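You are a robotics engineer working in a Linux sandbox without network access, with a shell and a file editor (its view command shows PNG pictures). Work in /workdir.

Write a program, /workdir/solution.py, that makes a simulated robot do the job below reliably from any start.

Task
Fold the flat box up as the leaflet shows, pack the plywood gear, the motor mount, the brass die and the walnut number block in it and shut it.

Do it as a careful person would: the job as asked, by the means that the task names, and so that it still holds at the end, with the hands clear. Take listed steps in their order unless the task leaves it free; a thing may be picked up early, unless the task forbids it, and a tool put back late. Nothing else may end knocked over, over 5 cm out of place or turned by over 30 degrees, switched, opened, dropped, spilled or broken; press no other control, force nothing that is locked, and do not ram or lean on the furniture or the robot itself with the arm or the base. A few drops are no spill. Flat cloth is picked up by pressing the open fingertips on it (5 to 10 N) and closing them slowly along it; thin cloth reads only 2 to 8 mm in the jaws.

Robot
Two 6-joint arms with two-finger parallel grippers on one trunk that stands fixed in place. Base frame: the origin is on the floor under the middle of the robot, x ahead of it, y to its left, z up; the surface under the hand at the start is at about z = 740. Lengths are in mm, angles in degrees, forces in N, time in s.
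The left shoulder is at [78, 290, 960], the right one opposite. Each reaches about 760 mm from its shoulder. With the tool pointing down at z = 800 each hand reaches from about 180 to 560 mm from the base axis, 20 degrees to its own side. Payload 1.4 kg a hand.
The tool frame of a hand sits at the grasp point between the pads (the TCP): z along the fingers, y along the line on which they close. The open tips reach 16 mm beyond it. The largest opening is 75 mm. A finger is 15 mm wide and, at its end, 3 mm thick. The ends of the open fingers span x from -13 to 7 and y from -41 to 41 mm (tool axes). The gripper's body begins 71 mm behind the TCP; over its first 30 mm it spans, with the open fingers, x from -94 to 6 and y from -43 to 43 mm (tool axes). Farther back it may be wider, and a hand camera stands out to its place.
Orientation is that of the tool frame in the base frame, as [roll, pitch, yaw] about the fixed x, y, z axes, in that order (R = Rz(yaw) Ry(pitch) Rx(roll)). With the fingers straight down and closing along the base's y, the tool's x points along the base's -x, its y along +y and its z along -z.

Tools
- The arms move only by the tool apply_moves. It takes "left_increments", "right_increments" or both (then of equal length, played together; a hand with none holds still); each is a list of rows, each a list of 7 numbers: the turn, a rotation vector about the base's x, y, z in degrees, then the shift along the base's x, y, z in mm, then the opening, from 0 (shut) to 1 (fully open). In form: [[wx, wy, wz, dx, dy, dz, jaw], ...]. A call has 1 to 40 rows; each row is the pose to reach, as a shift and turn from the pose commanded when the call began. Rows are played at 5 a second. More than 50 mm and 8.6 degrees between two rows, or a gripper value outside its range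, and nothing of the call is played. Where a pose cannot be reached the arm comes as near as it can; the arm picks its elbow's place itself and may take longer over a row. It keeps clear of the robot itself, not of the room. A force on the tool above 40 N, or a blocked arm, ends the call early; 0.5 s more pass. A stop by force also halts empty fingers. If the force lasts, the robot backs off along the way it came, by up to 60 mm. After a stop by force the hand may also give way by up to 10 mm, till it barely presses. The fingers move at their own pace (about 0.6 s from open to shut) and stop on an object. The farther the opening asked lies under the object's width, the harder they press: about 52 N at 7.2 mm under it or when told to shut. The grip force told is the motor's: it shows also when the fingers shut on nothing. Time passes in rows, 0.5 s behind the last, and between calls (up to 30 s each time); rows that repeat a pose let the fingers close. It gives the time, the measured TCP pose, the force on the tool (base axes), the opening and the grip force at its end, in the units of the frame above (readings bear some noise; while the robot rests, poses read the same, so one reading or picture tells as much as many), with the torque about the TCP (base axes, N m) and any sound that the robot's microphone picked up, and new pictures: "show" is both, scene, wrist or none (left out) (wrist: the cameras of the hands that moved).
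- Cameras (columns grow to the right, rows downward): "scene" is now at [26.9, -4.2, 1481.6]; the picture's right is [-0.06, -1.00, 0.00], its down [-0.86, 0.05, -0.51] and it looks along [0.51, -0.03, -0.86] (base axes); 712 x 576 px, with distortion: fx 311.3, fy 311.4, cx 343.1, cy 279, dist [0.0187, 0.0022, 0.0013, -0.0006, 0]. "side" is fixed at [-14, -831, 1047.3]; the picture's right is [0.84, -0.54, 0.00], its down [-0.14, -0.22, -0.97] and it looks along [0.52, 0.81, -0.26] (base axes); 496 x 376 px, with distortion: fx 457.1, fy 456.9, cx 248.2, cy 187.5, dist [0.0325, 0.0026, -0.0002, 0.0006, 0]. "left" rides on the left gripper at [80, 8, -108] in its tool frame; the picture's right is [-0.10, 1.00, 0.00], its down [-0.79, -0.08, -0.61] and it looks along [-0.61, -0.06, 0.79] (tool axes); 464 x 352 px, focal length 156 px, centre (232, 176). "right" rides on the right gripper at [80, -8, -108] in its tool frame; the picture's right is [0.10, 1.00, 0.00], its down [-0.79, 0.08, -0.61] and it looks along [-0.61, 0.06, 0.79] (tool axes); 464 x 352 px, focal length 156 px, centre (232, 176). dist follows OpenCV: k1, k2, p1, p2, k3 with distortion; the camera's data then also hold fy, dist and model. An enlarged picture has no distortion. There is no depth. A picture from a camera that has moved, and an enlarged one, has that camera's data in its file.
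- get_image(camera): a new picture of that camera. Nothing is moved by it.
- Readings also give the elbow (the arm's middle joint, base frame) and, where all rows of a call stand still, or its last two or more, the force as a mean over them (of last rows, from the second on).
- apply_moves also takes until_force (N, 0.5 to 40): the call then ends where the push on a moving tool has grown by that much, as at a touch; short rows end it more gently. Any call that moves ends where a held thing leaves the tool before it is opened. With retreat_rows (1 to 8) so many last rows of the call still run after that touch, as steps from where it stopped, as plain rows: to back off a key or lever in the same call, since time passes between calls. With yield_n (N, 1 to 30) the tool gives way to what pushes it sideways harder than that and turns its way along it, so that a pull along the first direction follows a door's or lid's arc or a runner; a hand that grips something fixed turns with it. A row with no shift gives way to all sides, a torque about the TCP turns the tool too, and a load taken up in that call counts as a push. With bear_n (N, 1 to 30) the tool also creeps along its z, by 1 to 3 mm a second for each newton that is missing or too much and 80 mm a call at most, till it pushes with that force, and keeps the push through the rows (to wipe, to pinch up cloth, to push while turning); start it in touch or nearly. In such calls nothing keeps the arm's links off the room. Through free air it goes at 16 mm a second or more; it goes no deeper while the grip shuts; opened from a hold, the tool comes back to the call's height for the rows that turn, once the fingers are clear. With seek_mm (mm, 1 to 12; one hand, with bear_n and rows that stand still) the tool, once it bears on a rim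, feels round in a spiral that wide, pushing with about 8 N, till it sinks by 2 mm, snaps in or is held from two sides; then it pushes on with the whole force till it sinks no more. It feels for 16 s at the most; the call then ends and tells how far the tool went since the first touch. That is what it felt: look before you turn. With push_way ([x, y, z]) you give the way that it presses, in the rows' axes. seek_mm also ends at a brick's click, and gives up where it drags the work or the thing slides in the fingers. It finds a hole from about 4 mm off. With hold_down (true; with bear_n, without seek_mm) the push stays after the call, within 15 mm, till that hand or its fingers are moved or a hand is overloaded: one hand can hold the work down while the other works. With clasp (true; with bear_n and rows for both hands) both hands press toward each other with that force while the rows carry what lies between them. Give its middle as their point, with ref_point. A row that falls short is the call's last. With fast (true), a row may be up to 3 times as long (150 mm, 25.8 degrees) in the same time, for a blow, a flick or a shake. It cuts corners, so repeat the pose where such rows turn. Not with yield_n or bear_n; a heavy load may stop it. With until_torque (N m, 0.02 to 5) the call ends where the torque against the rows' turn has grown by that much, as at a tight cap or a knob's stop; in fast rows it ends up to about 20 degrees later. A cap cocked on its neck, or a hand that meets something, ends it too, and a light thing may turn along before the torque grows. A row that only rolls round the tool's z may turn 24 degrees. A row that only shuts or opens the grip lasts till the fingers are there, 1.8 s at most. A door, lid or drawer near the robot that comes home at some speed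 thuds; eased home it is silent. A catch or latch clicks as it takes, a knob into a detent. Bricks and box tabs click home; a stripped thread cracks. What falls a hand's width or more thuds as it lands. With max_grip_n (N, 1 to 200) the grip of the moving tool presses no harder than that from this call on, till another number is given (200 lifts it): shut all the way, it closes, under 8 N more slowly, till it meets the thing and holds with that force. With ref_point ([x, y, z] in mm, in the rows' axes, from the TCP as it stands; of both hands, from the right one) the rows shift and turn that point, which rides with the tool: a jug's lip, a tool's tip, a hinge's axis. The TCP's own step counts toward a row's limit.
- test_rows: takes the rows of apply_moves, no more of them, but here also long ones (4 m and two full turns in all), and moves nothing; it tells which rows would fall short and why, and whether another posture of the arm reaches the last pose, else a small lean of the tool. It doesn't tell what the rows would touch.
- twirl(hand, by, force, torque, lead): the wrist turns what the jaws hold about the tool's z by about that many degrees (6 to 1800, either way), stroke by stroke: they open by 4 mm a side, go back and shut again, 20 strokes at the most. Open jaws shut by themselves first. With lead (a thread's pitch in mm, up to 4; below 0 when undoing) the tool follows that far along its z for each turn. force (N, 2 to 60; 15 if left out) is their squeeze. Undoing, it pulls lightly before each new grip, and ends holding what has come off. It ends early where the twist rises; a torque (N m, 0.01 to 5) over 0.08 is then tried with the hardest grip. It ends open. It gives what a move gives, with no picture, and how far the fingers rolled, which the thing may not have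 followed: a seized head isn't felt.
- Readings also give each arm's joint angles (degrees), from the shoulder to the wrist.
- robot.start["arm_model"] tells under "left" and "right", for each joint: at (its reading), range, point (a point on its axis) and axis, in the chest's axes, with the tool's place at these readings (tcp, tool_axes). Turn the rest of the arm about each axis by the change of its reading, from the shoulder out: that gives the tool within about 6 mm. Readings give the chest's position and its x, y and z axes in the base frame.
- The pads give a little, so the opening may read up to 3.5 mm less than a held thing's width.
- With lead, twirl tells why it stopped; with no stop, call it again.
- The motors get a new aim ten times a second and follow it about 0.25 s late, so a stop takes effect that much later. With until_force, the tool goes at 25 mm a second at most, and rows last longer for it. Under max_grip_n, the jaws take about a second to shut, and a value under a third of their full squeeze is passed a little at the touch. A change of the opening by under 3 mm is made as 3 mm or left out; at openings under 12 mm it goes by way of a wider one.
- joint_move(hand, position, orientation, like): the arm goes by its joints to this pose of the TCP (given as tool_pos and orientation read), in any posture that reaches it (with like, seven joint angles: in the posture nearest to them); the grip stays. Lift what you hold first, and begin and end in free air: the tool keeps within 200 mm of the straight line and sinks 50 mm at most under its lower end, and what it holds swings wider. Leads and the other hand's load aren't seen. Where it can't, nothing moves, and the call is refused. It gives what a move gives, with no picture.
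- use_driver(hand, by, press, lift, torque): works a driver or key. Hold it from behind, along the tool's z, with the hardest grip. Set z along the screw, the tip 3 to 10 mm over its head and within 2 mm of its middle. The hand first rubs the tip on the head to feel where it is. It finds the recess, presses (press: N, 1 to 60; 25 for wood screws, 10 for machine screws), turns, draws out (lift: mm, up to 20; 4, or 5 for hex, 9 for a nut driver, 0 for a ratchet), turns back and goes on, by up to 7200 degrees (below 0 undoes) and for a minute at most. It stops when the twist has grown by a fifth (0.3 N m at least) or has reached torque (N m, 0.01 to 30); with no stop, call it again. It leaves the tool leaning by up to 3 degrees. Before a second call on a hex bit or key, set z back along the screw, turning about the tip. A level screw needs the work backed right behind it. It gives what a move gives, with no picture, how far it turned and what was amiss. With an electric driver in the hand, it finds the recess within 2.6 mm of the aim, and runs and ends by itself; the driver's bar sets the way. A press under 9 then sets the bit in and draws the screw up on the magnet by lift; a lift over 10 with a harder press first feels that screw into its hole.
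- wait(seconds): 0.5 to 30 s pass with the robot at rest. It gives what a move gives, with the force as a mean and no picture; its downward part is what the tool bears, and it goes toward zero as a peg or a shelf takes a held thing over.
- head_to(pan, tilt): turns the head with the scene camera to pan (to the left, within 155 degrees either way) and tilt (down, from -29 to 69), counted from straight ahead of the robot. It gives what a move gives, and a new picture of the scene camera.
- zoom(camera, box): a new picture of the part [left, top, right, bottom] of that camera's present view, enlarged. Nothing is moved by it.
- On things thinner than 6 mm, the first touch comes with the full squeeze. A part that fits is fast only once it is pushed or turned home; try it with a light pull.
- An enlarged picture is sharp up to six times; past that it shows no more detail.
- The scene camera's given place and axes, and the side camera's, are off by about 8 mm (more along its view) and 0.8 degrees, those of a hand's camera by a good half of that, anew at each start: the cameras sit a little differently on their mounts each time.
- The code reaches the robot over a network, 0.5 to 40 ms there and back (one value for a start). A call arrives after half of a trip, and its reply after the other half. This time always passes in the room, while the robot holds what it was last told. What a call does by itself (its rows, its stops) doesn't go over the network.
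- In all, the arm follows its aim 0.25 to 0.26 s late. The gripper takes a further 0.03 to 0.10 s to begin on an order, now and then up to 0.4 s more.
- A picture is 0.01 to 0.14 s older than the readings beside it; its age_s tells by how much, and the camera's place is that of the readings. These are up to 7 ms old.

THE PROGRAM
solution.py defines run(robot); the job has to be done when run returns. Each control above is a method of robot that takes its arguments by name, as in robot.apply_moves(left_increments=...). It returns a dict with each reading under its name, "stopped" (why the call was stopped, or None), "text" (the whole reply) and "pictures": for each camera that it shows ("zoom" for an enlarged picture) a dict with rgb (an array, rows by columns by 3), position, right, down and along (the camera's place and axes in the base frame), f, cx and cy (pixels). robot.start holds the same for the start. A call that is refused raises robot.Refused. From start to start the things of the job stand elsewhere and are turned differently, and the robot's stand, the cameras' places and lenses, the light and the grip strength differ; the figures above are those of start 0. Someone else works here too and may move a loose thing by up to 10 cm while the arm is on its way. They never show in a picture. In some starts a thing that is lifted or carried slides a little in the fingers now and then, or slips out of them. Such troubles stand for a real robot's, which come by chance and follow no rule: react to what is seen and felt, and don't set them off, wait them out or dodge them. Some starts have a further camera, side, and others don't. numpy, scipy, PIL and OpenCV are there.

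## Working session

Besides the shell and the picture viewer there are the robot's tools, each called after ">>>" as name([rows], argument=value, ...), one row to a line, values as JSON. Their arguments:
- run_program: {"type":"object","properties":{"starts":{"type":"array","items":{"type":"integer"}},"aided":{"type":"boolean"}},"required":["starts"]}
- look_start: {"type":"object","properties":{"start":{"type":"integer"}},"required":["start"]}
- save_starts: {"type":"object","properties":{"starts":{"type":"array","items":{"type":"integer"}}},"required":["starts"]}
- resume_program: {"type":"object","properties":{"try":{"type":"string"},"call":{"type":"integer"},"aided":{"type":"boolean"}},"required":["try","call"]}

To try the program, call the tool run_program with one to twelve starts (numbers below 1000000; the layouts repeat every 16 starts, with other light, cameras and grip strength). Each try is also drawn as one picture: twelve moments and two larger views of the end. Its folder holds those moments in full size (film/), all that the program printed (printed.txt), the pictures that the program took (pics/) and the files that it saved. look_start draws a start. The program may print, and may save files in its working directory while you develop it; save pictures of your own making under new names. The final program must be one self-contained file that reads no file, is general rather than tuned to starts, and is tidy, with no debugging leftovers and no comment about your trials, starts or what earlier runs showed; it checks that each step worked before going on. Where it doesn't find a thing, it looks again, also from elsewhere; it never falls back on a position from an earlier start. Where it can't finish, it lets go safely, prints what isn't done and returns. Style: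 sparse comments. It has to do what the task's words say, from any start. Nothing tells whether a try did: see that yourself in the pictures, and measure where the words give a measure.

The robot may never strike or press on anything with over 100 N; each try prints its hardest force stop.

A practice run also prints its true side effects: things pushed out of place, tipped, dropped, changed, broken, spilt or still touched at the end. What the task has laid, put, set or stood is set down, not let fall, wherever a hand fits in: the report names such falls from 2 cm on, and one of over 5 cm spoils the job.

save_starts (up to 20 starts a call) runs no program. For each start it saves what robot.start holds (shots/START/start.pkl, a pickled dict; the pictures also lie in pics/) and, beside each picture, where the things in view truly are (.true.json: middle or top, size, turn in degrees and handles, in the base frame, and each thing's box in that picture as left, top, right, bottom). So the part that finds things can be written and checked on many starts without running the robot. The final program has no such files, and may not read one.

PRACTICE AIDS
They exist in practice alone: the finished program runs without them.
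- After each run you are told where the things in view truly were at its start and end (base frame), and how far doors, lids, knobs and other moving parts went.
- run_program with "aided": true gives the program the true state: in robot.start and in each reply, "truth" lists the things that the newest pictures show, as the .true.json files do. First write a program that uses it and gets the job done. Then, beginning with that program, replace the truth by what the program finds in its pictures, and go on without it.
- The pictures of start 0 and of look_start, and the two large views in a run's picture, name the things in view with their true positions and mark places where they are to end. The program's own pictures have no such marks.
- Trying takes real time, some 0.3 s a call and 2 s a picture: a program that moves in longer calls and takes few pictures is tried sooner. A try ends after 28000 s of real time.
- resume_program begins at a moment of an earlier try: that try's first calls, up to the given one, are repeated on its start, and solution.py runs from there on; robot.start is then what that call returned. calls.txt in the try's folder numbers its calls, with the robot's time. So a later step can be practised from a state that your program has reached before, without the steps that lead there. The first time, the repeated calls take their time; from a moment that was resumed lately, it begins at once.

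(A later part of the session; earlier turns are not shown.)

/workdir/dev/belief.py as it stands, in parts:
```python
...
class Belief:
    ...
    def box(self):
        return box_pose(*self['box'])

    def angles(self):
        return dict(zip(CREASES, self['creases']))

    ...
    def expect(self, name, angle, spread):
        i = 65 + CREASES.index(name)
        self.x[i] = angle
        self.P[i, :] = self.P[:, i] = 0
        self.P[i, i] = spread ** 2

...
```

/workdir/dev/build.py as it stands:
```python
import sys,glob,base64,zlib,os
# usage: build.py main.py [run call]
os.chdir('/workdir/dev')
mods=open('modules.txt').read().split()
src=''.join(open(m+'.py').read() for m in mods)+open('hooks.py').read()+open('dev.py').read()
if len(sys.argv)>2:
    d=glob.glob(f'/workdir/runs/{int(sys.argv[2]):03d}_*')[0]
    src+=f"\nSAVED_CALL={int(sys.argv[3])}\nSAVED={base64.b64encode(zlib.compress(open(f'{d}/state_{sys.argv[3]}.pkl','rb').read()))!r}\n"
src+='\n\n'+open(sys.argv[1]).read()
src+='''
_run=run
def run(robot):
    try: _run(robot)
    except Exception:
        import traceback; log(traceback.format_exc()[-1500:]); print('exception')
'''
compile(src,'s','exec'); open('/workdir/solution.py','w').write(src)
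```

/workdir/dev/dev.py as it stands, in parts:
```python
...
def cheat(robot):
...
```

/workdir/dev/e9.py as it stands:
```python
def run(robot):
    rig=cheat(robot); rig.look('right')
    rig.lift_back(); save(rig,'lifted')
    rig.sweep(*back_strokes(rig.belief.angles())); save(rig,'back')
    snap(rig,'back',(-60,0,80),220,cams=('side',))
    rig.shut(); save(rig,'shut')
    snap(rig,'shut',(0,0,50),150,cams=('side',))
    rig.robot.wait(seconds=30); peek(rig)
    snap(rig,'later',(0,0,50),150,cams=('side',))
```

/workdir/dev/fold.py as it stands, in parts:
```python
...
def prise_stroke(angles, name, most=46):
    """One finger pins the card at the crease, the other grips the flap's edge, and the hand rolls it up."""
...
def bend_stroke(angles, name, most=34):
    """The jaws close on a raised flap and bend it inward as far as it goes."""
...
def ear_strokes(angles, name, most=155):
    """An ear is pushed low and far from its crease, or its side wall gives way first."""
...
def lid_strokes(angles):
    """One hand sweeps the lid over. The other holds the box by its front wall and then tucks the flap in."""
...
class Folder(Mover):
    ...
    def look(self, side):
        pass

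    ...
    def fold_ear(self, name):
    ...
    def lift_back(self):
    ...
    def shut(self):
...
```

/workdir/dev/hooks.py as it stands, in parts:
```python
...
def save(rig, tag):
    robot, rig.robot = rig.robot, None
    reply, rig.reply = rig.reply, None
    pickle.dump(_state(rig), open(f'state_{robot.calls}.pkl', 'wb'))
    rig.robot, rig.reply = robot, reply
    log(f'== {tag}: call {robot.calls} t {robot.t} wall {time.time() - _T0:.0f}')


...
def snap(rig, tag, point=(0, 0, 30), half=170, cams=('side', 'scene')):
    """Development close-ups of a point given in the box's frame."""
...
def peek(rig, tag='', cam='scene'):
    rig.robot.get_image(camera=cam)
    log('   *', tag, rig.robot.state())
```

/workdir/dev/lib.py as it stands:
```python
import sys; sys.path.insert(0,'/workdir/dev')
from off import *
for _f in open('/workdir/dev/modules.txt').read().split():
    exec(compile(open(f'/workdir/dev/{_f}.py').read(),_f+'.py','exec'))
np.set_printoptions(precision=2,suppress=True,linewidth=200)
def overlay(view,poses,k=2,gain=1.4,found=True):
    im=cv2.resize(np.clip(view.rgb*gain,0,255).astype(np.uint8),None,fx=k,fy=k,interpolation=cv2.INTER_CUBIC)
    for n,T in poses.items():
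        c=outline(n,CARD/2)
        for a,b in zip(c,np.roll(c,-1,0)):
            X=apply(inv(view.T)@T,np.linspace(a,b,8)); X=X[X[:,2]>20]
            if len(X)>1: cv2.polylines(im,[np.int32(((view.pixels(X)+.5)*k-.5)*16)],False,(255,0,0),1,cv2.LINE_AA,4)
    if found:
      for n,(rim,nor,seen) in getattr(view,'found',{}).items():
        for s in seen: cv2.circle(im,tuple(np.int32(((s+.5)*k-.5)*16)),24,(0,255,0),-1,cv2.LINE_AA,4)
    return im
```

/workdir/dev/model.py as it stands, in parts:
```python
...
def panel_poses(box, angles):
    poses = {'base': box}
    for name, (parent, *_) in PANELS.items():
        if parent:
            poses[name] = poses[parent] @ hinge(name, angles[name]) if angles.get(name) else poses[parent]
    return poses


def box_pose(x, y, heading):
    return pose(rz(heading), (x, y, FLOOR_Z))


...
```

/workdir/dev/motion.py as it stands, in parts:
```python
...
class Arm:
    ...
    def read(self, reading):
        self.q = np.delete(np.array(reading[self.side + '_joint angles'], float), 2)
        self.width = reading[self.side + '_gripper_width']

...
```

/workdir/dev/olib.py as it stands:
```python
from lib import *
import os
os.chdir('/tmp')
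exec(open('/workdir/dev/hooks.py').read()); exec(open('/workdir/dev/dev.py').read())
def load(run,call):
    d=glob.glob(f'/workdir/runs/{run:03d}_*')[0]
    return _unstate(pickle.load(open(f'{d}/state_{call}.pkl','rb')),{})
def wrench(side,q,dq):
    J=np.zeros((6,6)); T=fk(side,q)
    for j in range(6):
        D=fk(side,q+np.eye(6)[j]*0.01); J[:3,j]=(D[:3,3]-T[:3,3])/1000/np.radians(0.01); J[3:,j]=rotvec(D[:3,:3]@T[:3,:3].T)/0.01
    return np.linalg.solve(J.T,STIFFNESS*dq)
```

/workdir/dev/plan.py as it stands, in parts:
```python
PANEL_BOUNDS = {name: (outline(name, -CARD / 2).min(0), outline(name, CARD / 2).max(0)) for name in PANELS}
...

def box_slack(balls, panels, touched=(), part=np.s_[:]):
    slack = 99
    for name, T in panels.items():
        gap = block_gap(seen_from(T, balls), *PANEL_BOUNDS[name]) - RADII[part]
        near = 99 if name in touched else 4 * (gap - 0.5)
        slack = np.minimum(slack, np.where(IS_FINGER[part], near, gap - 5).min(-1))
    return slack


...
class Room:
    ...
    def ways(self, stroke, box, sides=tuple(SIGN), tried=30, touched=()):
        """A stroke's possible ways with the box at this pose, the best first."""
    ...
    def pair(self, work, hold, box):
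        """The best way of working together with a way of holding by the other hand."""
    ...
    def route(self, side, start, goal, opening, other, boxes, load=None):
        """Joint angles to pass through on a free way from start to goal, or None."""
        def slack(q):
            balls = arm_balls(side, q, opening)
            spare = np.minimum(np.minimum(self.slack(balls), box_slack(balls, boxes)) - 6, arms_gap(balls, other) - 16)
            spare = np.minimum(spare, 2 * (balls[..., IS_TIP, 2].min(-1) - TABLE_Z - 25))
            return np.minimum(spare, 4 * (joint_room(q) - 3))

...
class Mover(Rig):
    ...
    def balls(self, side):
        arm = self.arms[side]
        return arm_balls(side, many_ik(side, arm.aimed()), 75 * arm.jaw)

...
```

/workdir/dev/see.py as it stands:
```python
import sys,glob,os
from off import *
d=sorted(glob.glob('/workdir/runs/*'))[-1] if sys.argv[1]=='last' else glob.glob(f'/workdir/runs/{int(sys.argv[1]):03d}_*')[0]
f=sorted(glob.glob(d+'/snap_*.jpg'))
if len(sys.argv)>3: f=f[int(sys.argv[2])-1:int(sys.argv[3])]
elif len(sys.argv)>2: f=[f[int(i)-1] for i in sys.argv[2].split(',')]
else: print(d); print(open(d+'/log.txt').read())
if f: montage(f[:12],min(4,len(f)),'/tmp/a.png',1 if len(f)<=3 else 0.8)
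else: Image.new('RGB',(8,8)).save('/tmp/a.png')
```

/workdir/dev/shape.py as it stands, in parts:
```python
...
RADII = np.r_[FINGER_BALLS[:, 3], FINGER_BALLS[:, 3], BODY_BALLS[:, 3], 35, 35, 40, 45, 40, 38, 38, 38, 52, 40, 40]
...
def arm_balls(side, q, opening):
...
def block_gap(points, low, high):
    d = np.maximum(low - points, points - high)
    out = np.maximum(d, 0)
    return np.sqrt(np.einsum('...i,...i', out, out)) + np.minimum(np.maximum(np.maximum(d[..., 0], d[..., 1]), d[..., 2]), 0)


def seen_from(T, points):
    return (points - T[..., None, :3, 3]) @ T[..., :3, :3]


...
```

```bash
cd /workdir/dev; python3 see.py last | cut -c1-220
```

```text
/workdir/runs/056_start14
   side box 367,-96,742 80 t0 front=89.6 inner=101.3 wing-=83.1 side-=89.5 flap=77.5 back_ear+=84.5 wing+=83.2 side+=88.7 top=77.8
   look 759.1 box 367,-96,742 80 t0 
   side box 367,-96,742 80 t0 back_ear-=69.4
   look 764.8 box 367,-96,742 80 t0 
   side box 367,-96,741 80 t0 
   look 769.2 box 367,-96,741 80 t0 
   * lifted 35 box 368,-97,741 80 t0 back=13.3 back_ear-=71.3 side-=88.2 lid=67.5 flap=39.3
   side box 367,-98,741 79 t0 back=-0.0 flap=60.9
   look 782.8 box 367,-98,741 79 t0 
== lifted: call 484 t 782.8 wall 165
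Traceback (most recent call last):
  File "solution.py", line 1674, in run
    try: _run(robot)
         ~~~~^^^^^^^
  File "solution.py", line 1665, in run
    rig.sweep(*back_strokes(rig.belief.angles())); save(rig,'back')
    ~~~~~~~~~^^^^^^^^^^^^^^^^^^^^^^^^^^^^^^^^^^^^
  File "solution.py", line 1365, in sweep
    way, holder = self.pin(work, hold)
                  ~~~~~~~~^^^^^^^^^^^^
  File "solution.py", line 1329, in pin
    raise Trouble('no way to hold and fold')
<run_path>.Trouble: no way to hold and fold
```

View /tmp/a.png

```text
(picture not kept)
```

```bash
cd /workdir/dev; cat > t2.py <<'E'
from olib import *
rig=load(54,389); rig.mishaps=0; A=rig.belief.angles(); box=box_pose(373,-94,77.5)
def gaps(balls,name='back_ear-'):
    T=panel_poses(box,A)[name]; g=block_gap(seen_from(T,balls),*PANEL_BOUNDS[name])-RADII
    return g.min(-1).round().astype(int), g.argmin(-1)
A['wing+']=48
w=rig.room.ways(bend_stroke(A,'wing+',52),box)[0]; print(w.side,*gaps(w.balls),sep='\n'); print(w.q[-1])
A['wing+']=83
w2=max([(x.score-3*i,x) for i,m in enumerate((46,40,34,28)) for x in rig.room.ways(prise_stroke(A,'wing-',m),box)],key=lambda t:t[0])[1]; print(w2.side,gaps(w2.balls)[0][:3],w2.q[0])
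st=rig.room.route('right',w.q[-1],w2.q[0],55,rig.balls('left'),panel_poses(box,A)); print(st)
q=np.concatenate([np.linspace(a,b,12) for a,b in zip([w.q[-1]]+st,st)]); print(*gaps(arm_balls('right',q,55)),sep='\n')
E
python3 t2.py; sed -n 1,200p ../runs/054_start14/calls.txt | tail -n 3 | cut -c1-200; ls ../runs/054_start14/film
```

```text
right
[105  86  85  84  84  84  86  85  80  69  59  48  38  29  21  17  15  17  19  19  31  57  79 113]
[29 29 29 29 29 29 29 36 36 36 36 36 36 36 36 36 36 36 36 36 36 36 36 29]
[ 17.9   3.3 138.6  43.3  87.  -59.7]
right [73 51 49] [  0.9  35.8 100.4  47.   89.3 -76.6]
[array([  0.9,  35.8, 100.4,  47. ,  89.3, -76.6])]
[105  95  87  81  78  77  76  75  74  73  72  73]
[29 29 29 29 29 29 29 29 29 14 14 14]
198 302.3 s apply_moves
199 304.0 s apply_moves
200 306.0 s apply_moves
00_590s.png
01_610s.png
02_624s.png
03_626s.png
04_637s.png
05_646s.png
06_667s.png
07_678s.png
08_688s.png
09_696s.png
10_714s.png
11_715s.png
```

View /workdir/runs/054_start14/film.png

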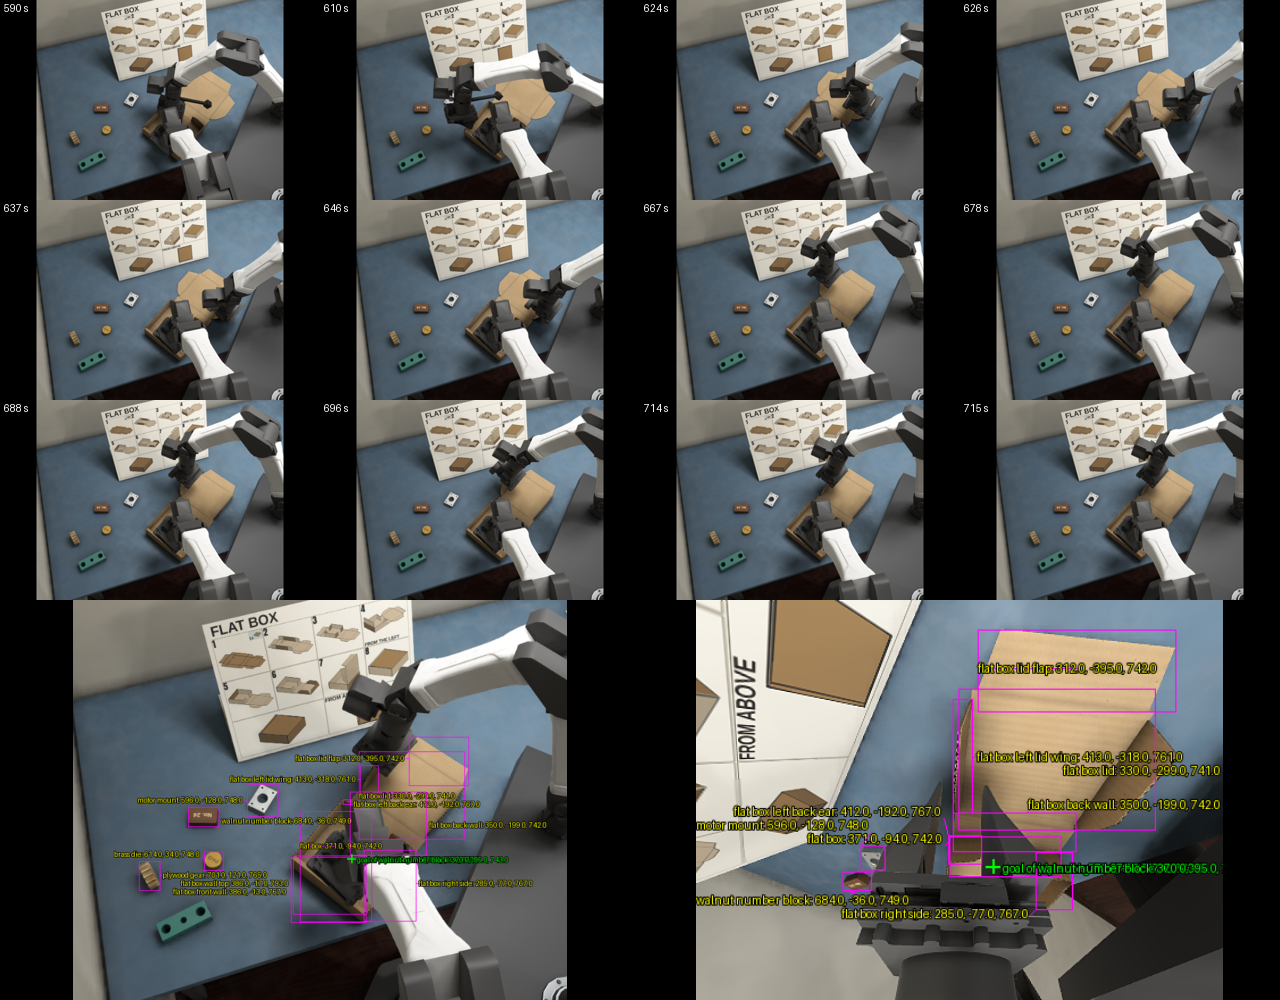

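```bash
cd /workdir/dev; python3 - <<'E'
s=open('plan.py').read()
s=s.replace("def box_slack(balls, panels, touched=(), part=np.s_[:]):","def box_slack(balls, panels, touched=(), part=np.s_[:], keen=4):")
s=s.replace("near = 99 if name in touched else 4 * (gap - 0.5)","near = 99 if name in touched else keen * (gap - 0.5)")
s=s.replace("box_slack(balls, boxes)) - 6,","box_slack(balls, boxes, keen=0.7)) - 9,")
open('plan.py','w').write(s)
s=open('e9.py').read()
s=s.replace("    rig.lift_back();","    rig.fold_ear('back_ear-'); save(rig,'ear'); rig.lift_back();")
open('e9.py','w').write(s)
E
cat > t2.py <<'E'
from olib import *
rig=load(55,468); A=rig.belief.angles(); box=rig.belief.box(); print(A['back_ear-'])
w,h=ear_strokes(A,'back_ear-'); b=rig.room.pair(w,h,box); print(len(w.T),len(h.T),b and (b[0],b[1].side))
E
python3 t2.py; python3 build.py e9.py 55 468
```

```text
69.1
540 267 (np.float64(25.301571102072202), 'right')
```

>>> resume_program(try="055_start14", call=468, aided=true)

```text
start 14: the program ran to its end; ended at 912 s after 81 calls; force stops 0; side effects: none; picture: runs/057_start14/film.png
truly, at the start (base frame, mm): flat box middle [325.0, -154.0, 741.0], turned 123.0 degrees; plywood gear middle [702.0, 155.0, 749.0], turned 101.0 degrees; flat box inside top [324.0, -155.0, 743.0], turned 123.0 degrees; motor mount middle [558.0, -33.0, 748.0], turned 109.0 degrees; brass die middle [504.0, 60.0, 748.0], turned 18.0 degrees; walnut number block middle [713.0, -9.0, 749.0], turned 27.0 degrees; flat box right side middle [264.0, -60.0, 741.0], turned to -0.0 degrees (shut 90.0, open 0.0); flat box back wall middle [236.0, -213.0, 741.0], turned to -0.0 degrees (shut 90.0, open 0.0); flat box front wall middle [415.0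, -96.0, 741.0], turned to -0.0 degrees (shut 90.0, open 0.0); flat box right back ear middle [175.0, -119.0, 741.0], turned to 0.0 degrees (shut 90.0, open 0.0); flat box right front ear middle [354.0, -2.0, 741.0], turned to -0.0 degrees (shut 90.0, open 0.0); flat box left side middle [387.0, -248.0, 741.0], turned to 0.0 degrees (shut 90.0, open 0.0); flat box wall top middle [439.0, -80.0, 741.0], turned to -0.0 degrees (shut 90.0, open 0.0); flat box inner wall middle [463.0, -64.0, 741.0], turned to -0.0 degrees (shut 90.0, open 0.0); flat box left back ear middle [297.0, -306.0, 741.0], turned to 0.0 degrees (shut 90.0, open 0.0); flat box left front ear middle [477.0, -189.0, 741.0], turned to -0.0 degrees (shut 90.0, open 0.0)
truly, at the end (base frame, mm): flat box middle [367.0, -100.0, 741.0], turned 169.0 degrees; plywood gear middle [701.0, 121.0, 765.0], turned 148.0 degrees; flat box inside top [367.0, -102.0, 743.0], turned 169.0 degrees; motor mount middle [596.0, -128.0, 748.0], turned 90.0 degrees; brass die middle [614.0, 34.0, 748.0], turned 0.0 degrees; walnut number block middle [684.0, -36.0, 749.0], turned 27.0 degrees; flat box wall top middle [382.0, -23.0, 793.0], turned to 77.5 degrees (shut 90.0, open 0.0); flat box front wall middle [383.0, -20.0, 767.0], turned to 89.6 degrees (shut 90.0, open 0.0); flat box inner wall middle [381.0, -27.0, 769.0], turned to 101.5 degrees (shut 90.0, open 0.0); flat box right front ear middle [325.0, -12.0, 768.0], turned to 89.6 degrees (shut 90.0, open 0.0); flat box left side middle [452.0, -117.0, 767.0], turned to 89.3 degrees (shut 90.0, open 0.0); flat box left front ear middle [439.0, -34.0, 767.0], turned to 89.6 degrees (shut 90.0, open 0.0); flat box right side middle [281.0, -83.0, 767.0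], turned to 88.7 degrees (shut 90.0, open 0.0); flat box left back ear middle [409.0, -187.0, 767.0], turned to 93.0 degrees (shut 90.0, open 0.0); flat box right back ear middle [294.0, -168.0, 768.0], turned to 85.5 degrees (shut 90.0, open 0.0); flat box back wall middle [347.0, -200.0, 757.0], turned to 38.3 degrees (shut 90.0, open 0.0)
truly, parts that move: flat box right side turns from 90 (shut) to 0 (open) degrees: -0 at the start, -0 to 88.7 on the way, 88.7 at the end; flat box back wall turns from 90 (shut) to 0 (open) degrees: -0 at the start, -0 to 90.5 on the way, 38.3 at the end; flat box front wall turns from 90 (shut) to 0 (open) degrees: -0 at the start, -0 to 90.5 on the way, 89.6 at the end; flat box right back ear turns from 90 (shut) to 0 (open) degrees: 0 at the start, 0 to 85.5 on the way, 85.5 at the end; flat box right front ear turns from 90 (shut) to 0 (open) degrees: -0 at the start, -0 to 90.8 on the way, 89.6 at the end; flat box left side turns from 90 (shut) to 0 (open) degrees: 0 at the start, 0 to 89.5 on the way, 89.3 at the end; flat box wall top turns from 90 (shut) to 0 (open) degrees: -0 at the start, -0 to 77.8 on the way, 77.5 at the end; flat box inner wall turns from 90 (shut) to 0 (open) degrees: -0 at the start, -0 to 101.5 on the way, 101.5 at the end
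```

```bash
cd /workdir/dev; python3 see.py last | cut -c1-220
```

```text
/workdir/runs/057_start14
   side box 367,-96,742 80 t0 front=89.6 inner=101.3 wing-=83.1 side-=89.5 flap=77.5 front_ear+=89.6 wing+=83.2 side+=88.7 top=77.8
   look 759.1 box 367,-96,742 80 t0 
   side box 367,-96,742 80 t0 back_ear+=84.5
   look 764.0 box 367,-96,742 80 t0 
   side box 367,-96,741 80 t0 back_ear-=69.4
   look 769.4 box 367,-96,741 80 t0 
   * ear box 367,-96,741 80 t0 back_ear-=157.5
   side box 367,-96,741 80 t0 back_ear-=93.2
   look 783.4 box 367,-96,741 80 t0 
== ear: call 484 t 783.4 wall 60
   side box 367,-96,741 80 t0 
   look 787.7 box 367,-96,741 80 t0 
   side box 367,-96,741 80 t0 
   look 792.8 box 367,-96,741 80 t0 
   * lifted 35 box 368,-97,741 80 t0 back=53.6 lid=11.8 flap=59.2
   side box 367,-98,741 80 t0 back=18.0 flap=68.5 back_ear+=85.5
   look 806.1 box 367,-98,741 80 t0 
== lifted: call 498 t 806.1 wall 118
   side box 367,-98,741 80 t0 
   look 810.3 box 367,-98,741 80 t0 
   side box 367,-98,741 80 t0 lid=-0.9
   look 818.6 box 367,-98,741 80 t0 
   * swept box 368,-98,741 80 t0 back=90.5 lid=14.4 flap=70.5
   side box 368,-98,741 80 t0 lid=0.2
   look 836.1 box 368,-98,741 80 t0 
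== back: call 512 t 836.1 wall 198
   [1] back side: box 368,-98,741 80 t0 front_ear-=89.6
   side box 368,-98,741 80 t0 
   look 847.2 box 368,-98,741 80 t0 
   side box 367,-99,741 79 t0 front=90.5 flap=80.1 front_ear+=90.8
   look 852.5 box 367,-99,741 79 t0 
   * swept box 367,-100,741 79 t0 back=38.3
   [2] ajar side: box 367,-100,741 79 t0 
   [3] tucked side: box 367,-100,741 79 t0 front=89.6 front_ear+=89.6
   [4] 14 side: box 367,-100,741 79 t0 
   [5] 15 side: box 367,-100,741 79 t0 
   [6] 16 side: box 367,-100,741 79 t0 
   [7] pressed side: box 367,-100,741 79 t0 
   side box 367,-100,741 79 t0 
   look 881.1 box 367,-100,741 79 t0 
== shut: call 545 t 881.1 wall 277
   [8] shut side: box 367,-100,741 79 t0 
   *  box 367,-100,741 79 t0 
   [9] later side: box 367,-100,741 79 t0 
```

View /tmp/a.png

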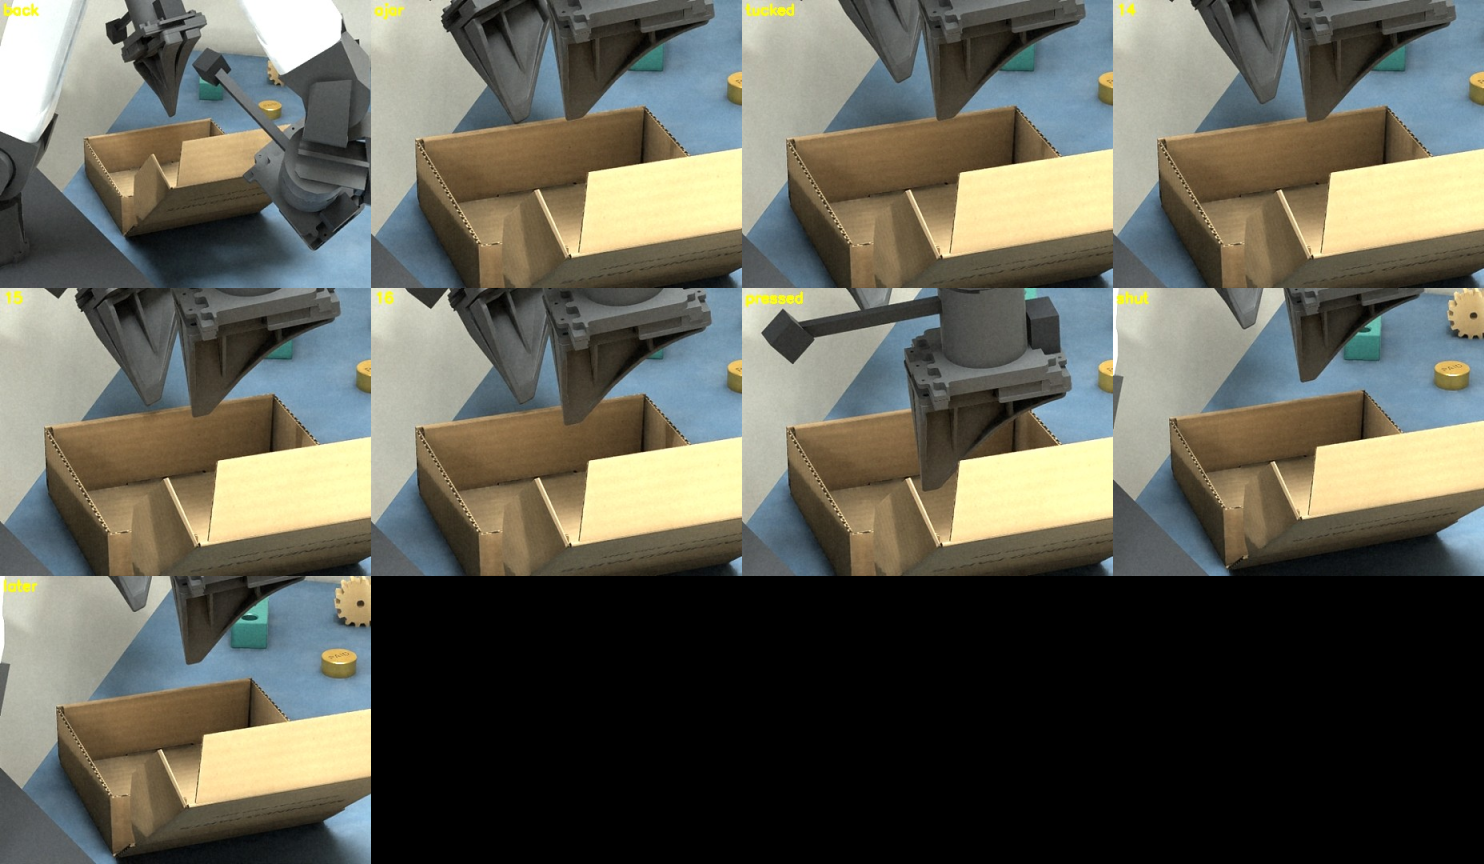

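```bash
cd /workdir/dev; cat > e9.py <<'E'
def run(robot):
    rig=cheat(robot); rig.belief.expect('back',38.3,0.01); rig.look('right')
    rig.shut(); save(rig,'shut')
    snap(rig,'shut',(0,0,50),150,cams=('side',))
    rig.robot.wait(seconds=30); peek(rig)
    snap(rig,'later',(0,0,50),150,cams=('side',))
E
cat > t2.py <<'E'
from olib import *
rig=load(57,512); rig.belief.expect('back',38.3,0.01); A=rig.belief.angles(); box=rig.belief.box(); print(A)
t=time.time(); w,h=lid_strokes(A); b=rig.room.pair(w,h,box); print(len(w.T),len(h.T),b and (b[0],b[1].side,b[1].T[3][:3,2]*10,b[2].T[3][:3,2]*10,b[2].T[3][:3,0]*10),time.time()-t)
if b: print(b[1].T[:8,:3,3]+16*b[1].T[:8,:3,2])
E
python3 t2.py; python3 build.py e9.py 57 512
```

```text
{'front': np.float64(89.6), 'top': np.float64(77.6), 'inner': np.float64(101.4), 'back': np.float64(38.3), 'lid': np.float64(0.2), 'flap': np.float64(70.6), 'side+': np.float64(88.6), 'front_ear+': np.float64(89.6), 'back_ear+': np.float64(85.5), 'wing+': np.float64(83.2), 'side-': np.float64(89.4), 'front_ear-': np.float64(89.6), 'back_ear-': np.float64(93.1), 'wing-': np.float64(83.0)}
261 206 (np.float64(26.515630992539847), 'right', array([ 4.4, -2.7, -8.6]), array([-5.4, -3.2, -7.8]), array([-2.6,  9.4, -2.1])) 4.959415912628174
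[[-284.4   -2.4   98.1]
 [-249.4   -2.4   88.1]
 [-241.9   -2.4   97.5]
 [-205.    -2.4  140.4]
 [-158.4   -2.4  169.9]
 [-107.4   -2.4  174.9]
 [ -63.7   -2.4  160. ]
 [ -45.5   -2.4  134.1]]
```

>>> resume_program(try="057_start14", call=512, aided=true)

```text
start 14: the program ran to its end; ended at 920 s after 44 calls; force stops 0; side effects: none; picture: runs/058_start14/film.png
truly, at the start (base frame, mm): flat box middle [325.0, -154.0, 741.0], turned 123.0 degrees; plywood gear middle [702.0, 155.0, 749.0], turned 101.0 degrees; flat box inside top [324.0, -155.0, 743.0], turned 123.0 degrees; motor mount middle [558.0, -33.0, 748.0], turned 109.0 degrees; brass die middle [504.0, 60.0, 748.0], turned 18.0 degrees; walnut number block middle [713.0, -9.0, 749.0], turned 27.0 degrees; flat box right side middle [264.0, -60.0, 741.0], turned to -0.0 degrees (shut 90.0, open 0.0); flat box back wall middle [236.0, -213.0, 741.0], turned to -0.0 degrees (shut 90.0, open 0.0); flat box front wall middle [415.0, -96.0, 741.0], turned to -0.0 degrees (shut 90.0, open 0.0); flat box right back ear middle [175.0, -119.0, 741.0], turned to 0.0 degrees (shut 90.0, open 0.0); flat box right front ear middle [354.0, -2.0, 741.0], turned to -0.0 degrees (shut 90.0, open 0.0); flat box left side middle [387.0, -248.0, 741.0], turned to 0.0 degrees (shut 90.0, open 0.0); flat box wall top middle [439.0, -80.0, 741.0], turned to -0.0 degrees (shut 90.0, open 0.0); flat box inner wall middle [463.0, -64.0, 741.0], turned to -0.0 degrees (shut 90.0, open 0.0); flat box left back ear middle [297.0, -306.0, 741.0], turned to 0.0 degrees (shut 90.0, open 0.0); flat box left front ear middle [477.0, -189.0, 741.0], turned to -0.0 degrees (shut 90.0, open 0.0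)
truly, at the end (base frame, mm): flat box middle [358.0, -105.0, 741.0], turned 172.0 degrees; plywood gear middle [701.0, 121.0, 765.0], turned 148.0 degrees; flat box inside top [358.0, -106.0, 743.0], turned 172.0 degrees; motor mount middle [596.0, -128.0, 748.0], turned 90.0 degrees; brass die middle [614.0, 34.0, 748.0], turned 0.0 degrees; walnut number block middle [684.0, -36.0, 749.0], turned 27.0 degrees; flat box lid middle [358.0, -109.0, 789.0], turned to 92.0 degrees (shut 90.0, open 0.0); flat box wall top middle [369.0, -27.0, 793.0], turned to 77.4 degrees (shut 90.0, open 0.0); flat box inner wall middle [369.0, -31.0, 769.0], turned to 101.6 degrees (shut 90.0, open 0.0); flat box front wall middle [370.0, -24.0, 767.0], turned to 89.6 degrees (shut 90.0, open 0.0); flat box lid flap middle [368.0, -34.0, 765.0], turned to 88.3 degrees (shut 90.0, open 0.0); flat box left lid wing middle [440.0, -118.0, 769.0], turned to 88.0 degrees (shut 90.0, open 0.0); flat box left side middle [444.0, -117.0, 767.0], turned to 89.6 degrees (shut 90.0, open 0.0); flat box right front ear middle [312.0, -19.0, 767.0], turned to 89.6 degrees (shut 90.0, open 0.0); flat box right lid wing middle [276.0, -95.0, 769.0], turned to 88.0 degrees (shut 90.0, open 0.0); flat box back wall middle [347.0, -185.0, 767.0], turned to 90.5 degrees (shut 90.0, open 0.0)
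truly, parts that move: flat box right side turns from 90 (shut) to 0 (open) degrees: -0 at the start, -0 to 89.5 on the way, 89.5 at the end; flat box back wall turns from 90 (shut) to 0 (open) degrees: -0 at the start, -0 to 90.5 on the way, 90.5 at the end; flat box front wall turns from 90 (shut) to 0 (open) degrees: -0 at the start, -0 to 90.5 on the way, 89.6 at the end; flat box right back ear turns from 90 (shut) to 0 (open) degrees: 0 at the start, 0 to 90.1 on the way, 90.1 at the end; flat box right front ear turns from 90 (shut) to 0 (open) degrees: -0 at the start, -0 to 90.8 on the way, 89.6 at the end; flat box left side turns from 90 (shut) to 0 (open) degrees: 0 at the start, 0 to 89.6 on the way, 89.6 at the end; flat box wall top turns from 90 (shut) to 0 (open) degrees: -0 at the start, -0 to 77.8 on the way, 77.4 at the end; flat box inner wall turns from 90 (shut) to 0 (open) degrees: -0 at the start, -0 to 101.6 on the way, 101.6 at the end
```

```bash
cd /workdir/dev; python3 see.py last | cut -c1-220
```

```text
/workdir/runs/058_start14
   side box 368,-98,741 80 t0 front=89.6 inner=101.4 back_ear-=93.1 wing-=83.0 side-=89.4 flap=70.6 front_ear+=89.6 side+=88.6 top=77.6
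   look 836.2 box 368,-98,741 80 t0 
   side box 368,-98,741 80 t0 wing+=83.2
   look 846.2 box 368,-98,741 80 t0 
   side box 368,-98,741 80 t0 front=90.5 front_ear+=90.8
   look 853.5 box 368,-98,741 80 t0 
   * swept box 368,-98,741 80 t0 back=90.5 wing-=87.2 lid=53.1 back_ear+=90.1 wing+=86.5
   [1] ajar side: box 368,-98,741 80 t0 lid=66.4
   [2] tucked side: box 368,-97,741 80 t0 front=89.6 flap=104.1 front_ear+=89.6
   [3] 14 side: box 367,-101,741 81 t0 lid=69.5 flap=102.1
   [4] 15 side: box 367,-101,741 82 t0 lid=73.2 flap=103.8
   [5] 16 side: box 367,-101,741 82 t0 lid=76.9 flap=100.0
   [6] pressed side: box 357,-105,741 82 t0 lid=92.0 flap=88.4 wing+=88.0 side+=89.5
   side box 358,-105,741 82 t0 
   look 889.4 box 358,-105,741 82 t0 
== shut: call 552 t 889.4 wall 134
   [7] shut side: box 358,-105,741 82 t0 
   *  box 358,-105,741 82 t0 
   [8] later side: box 358,-105,741 82 t0 
```

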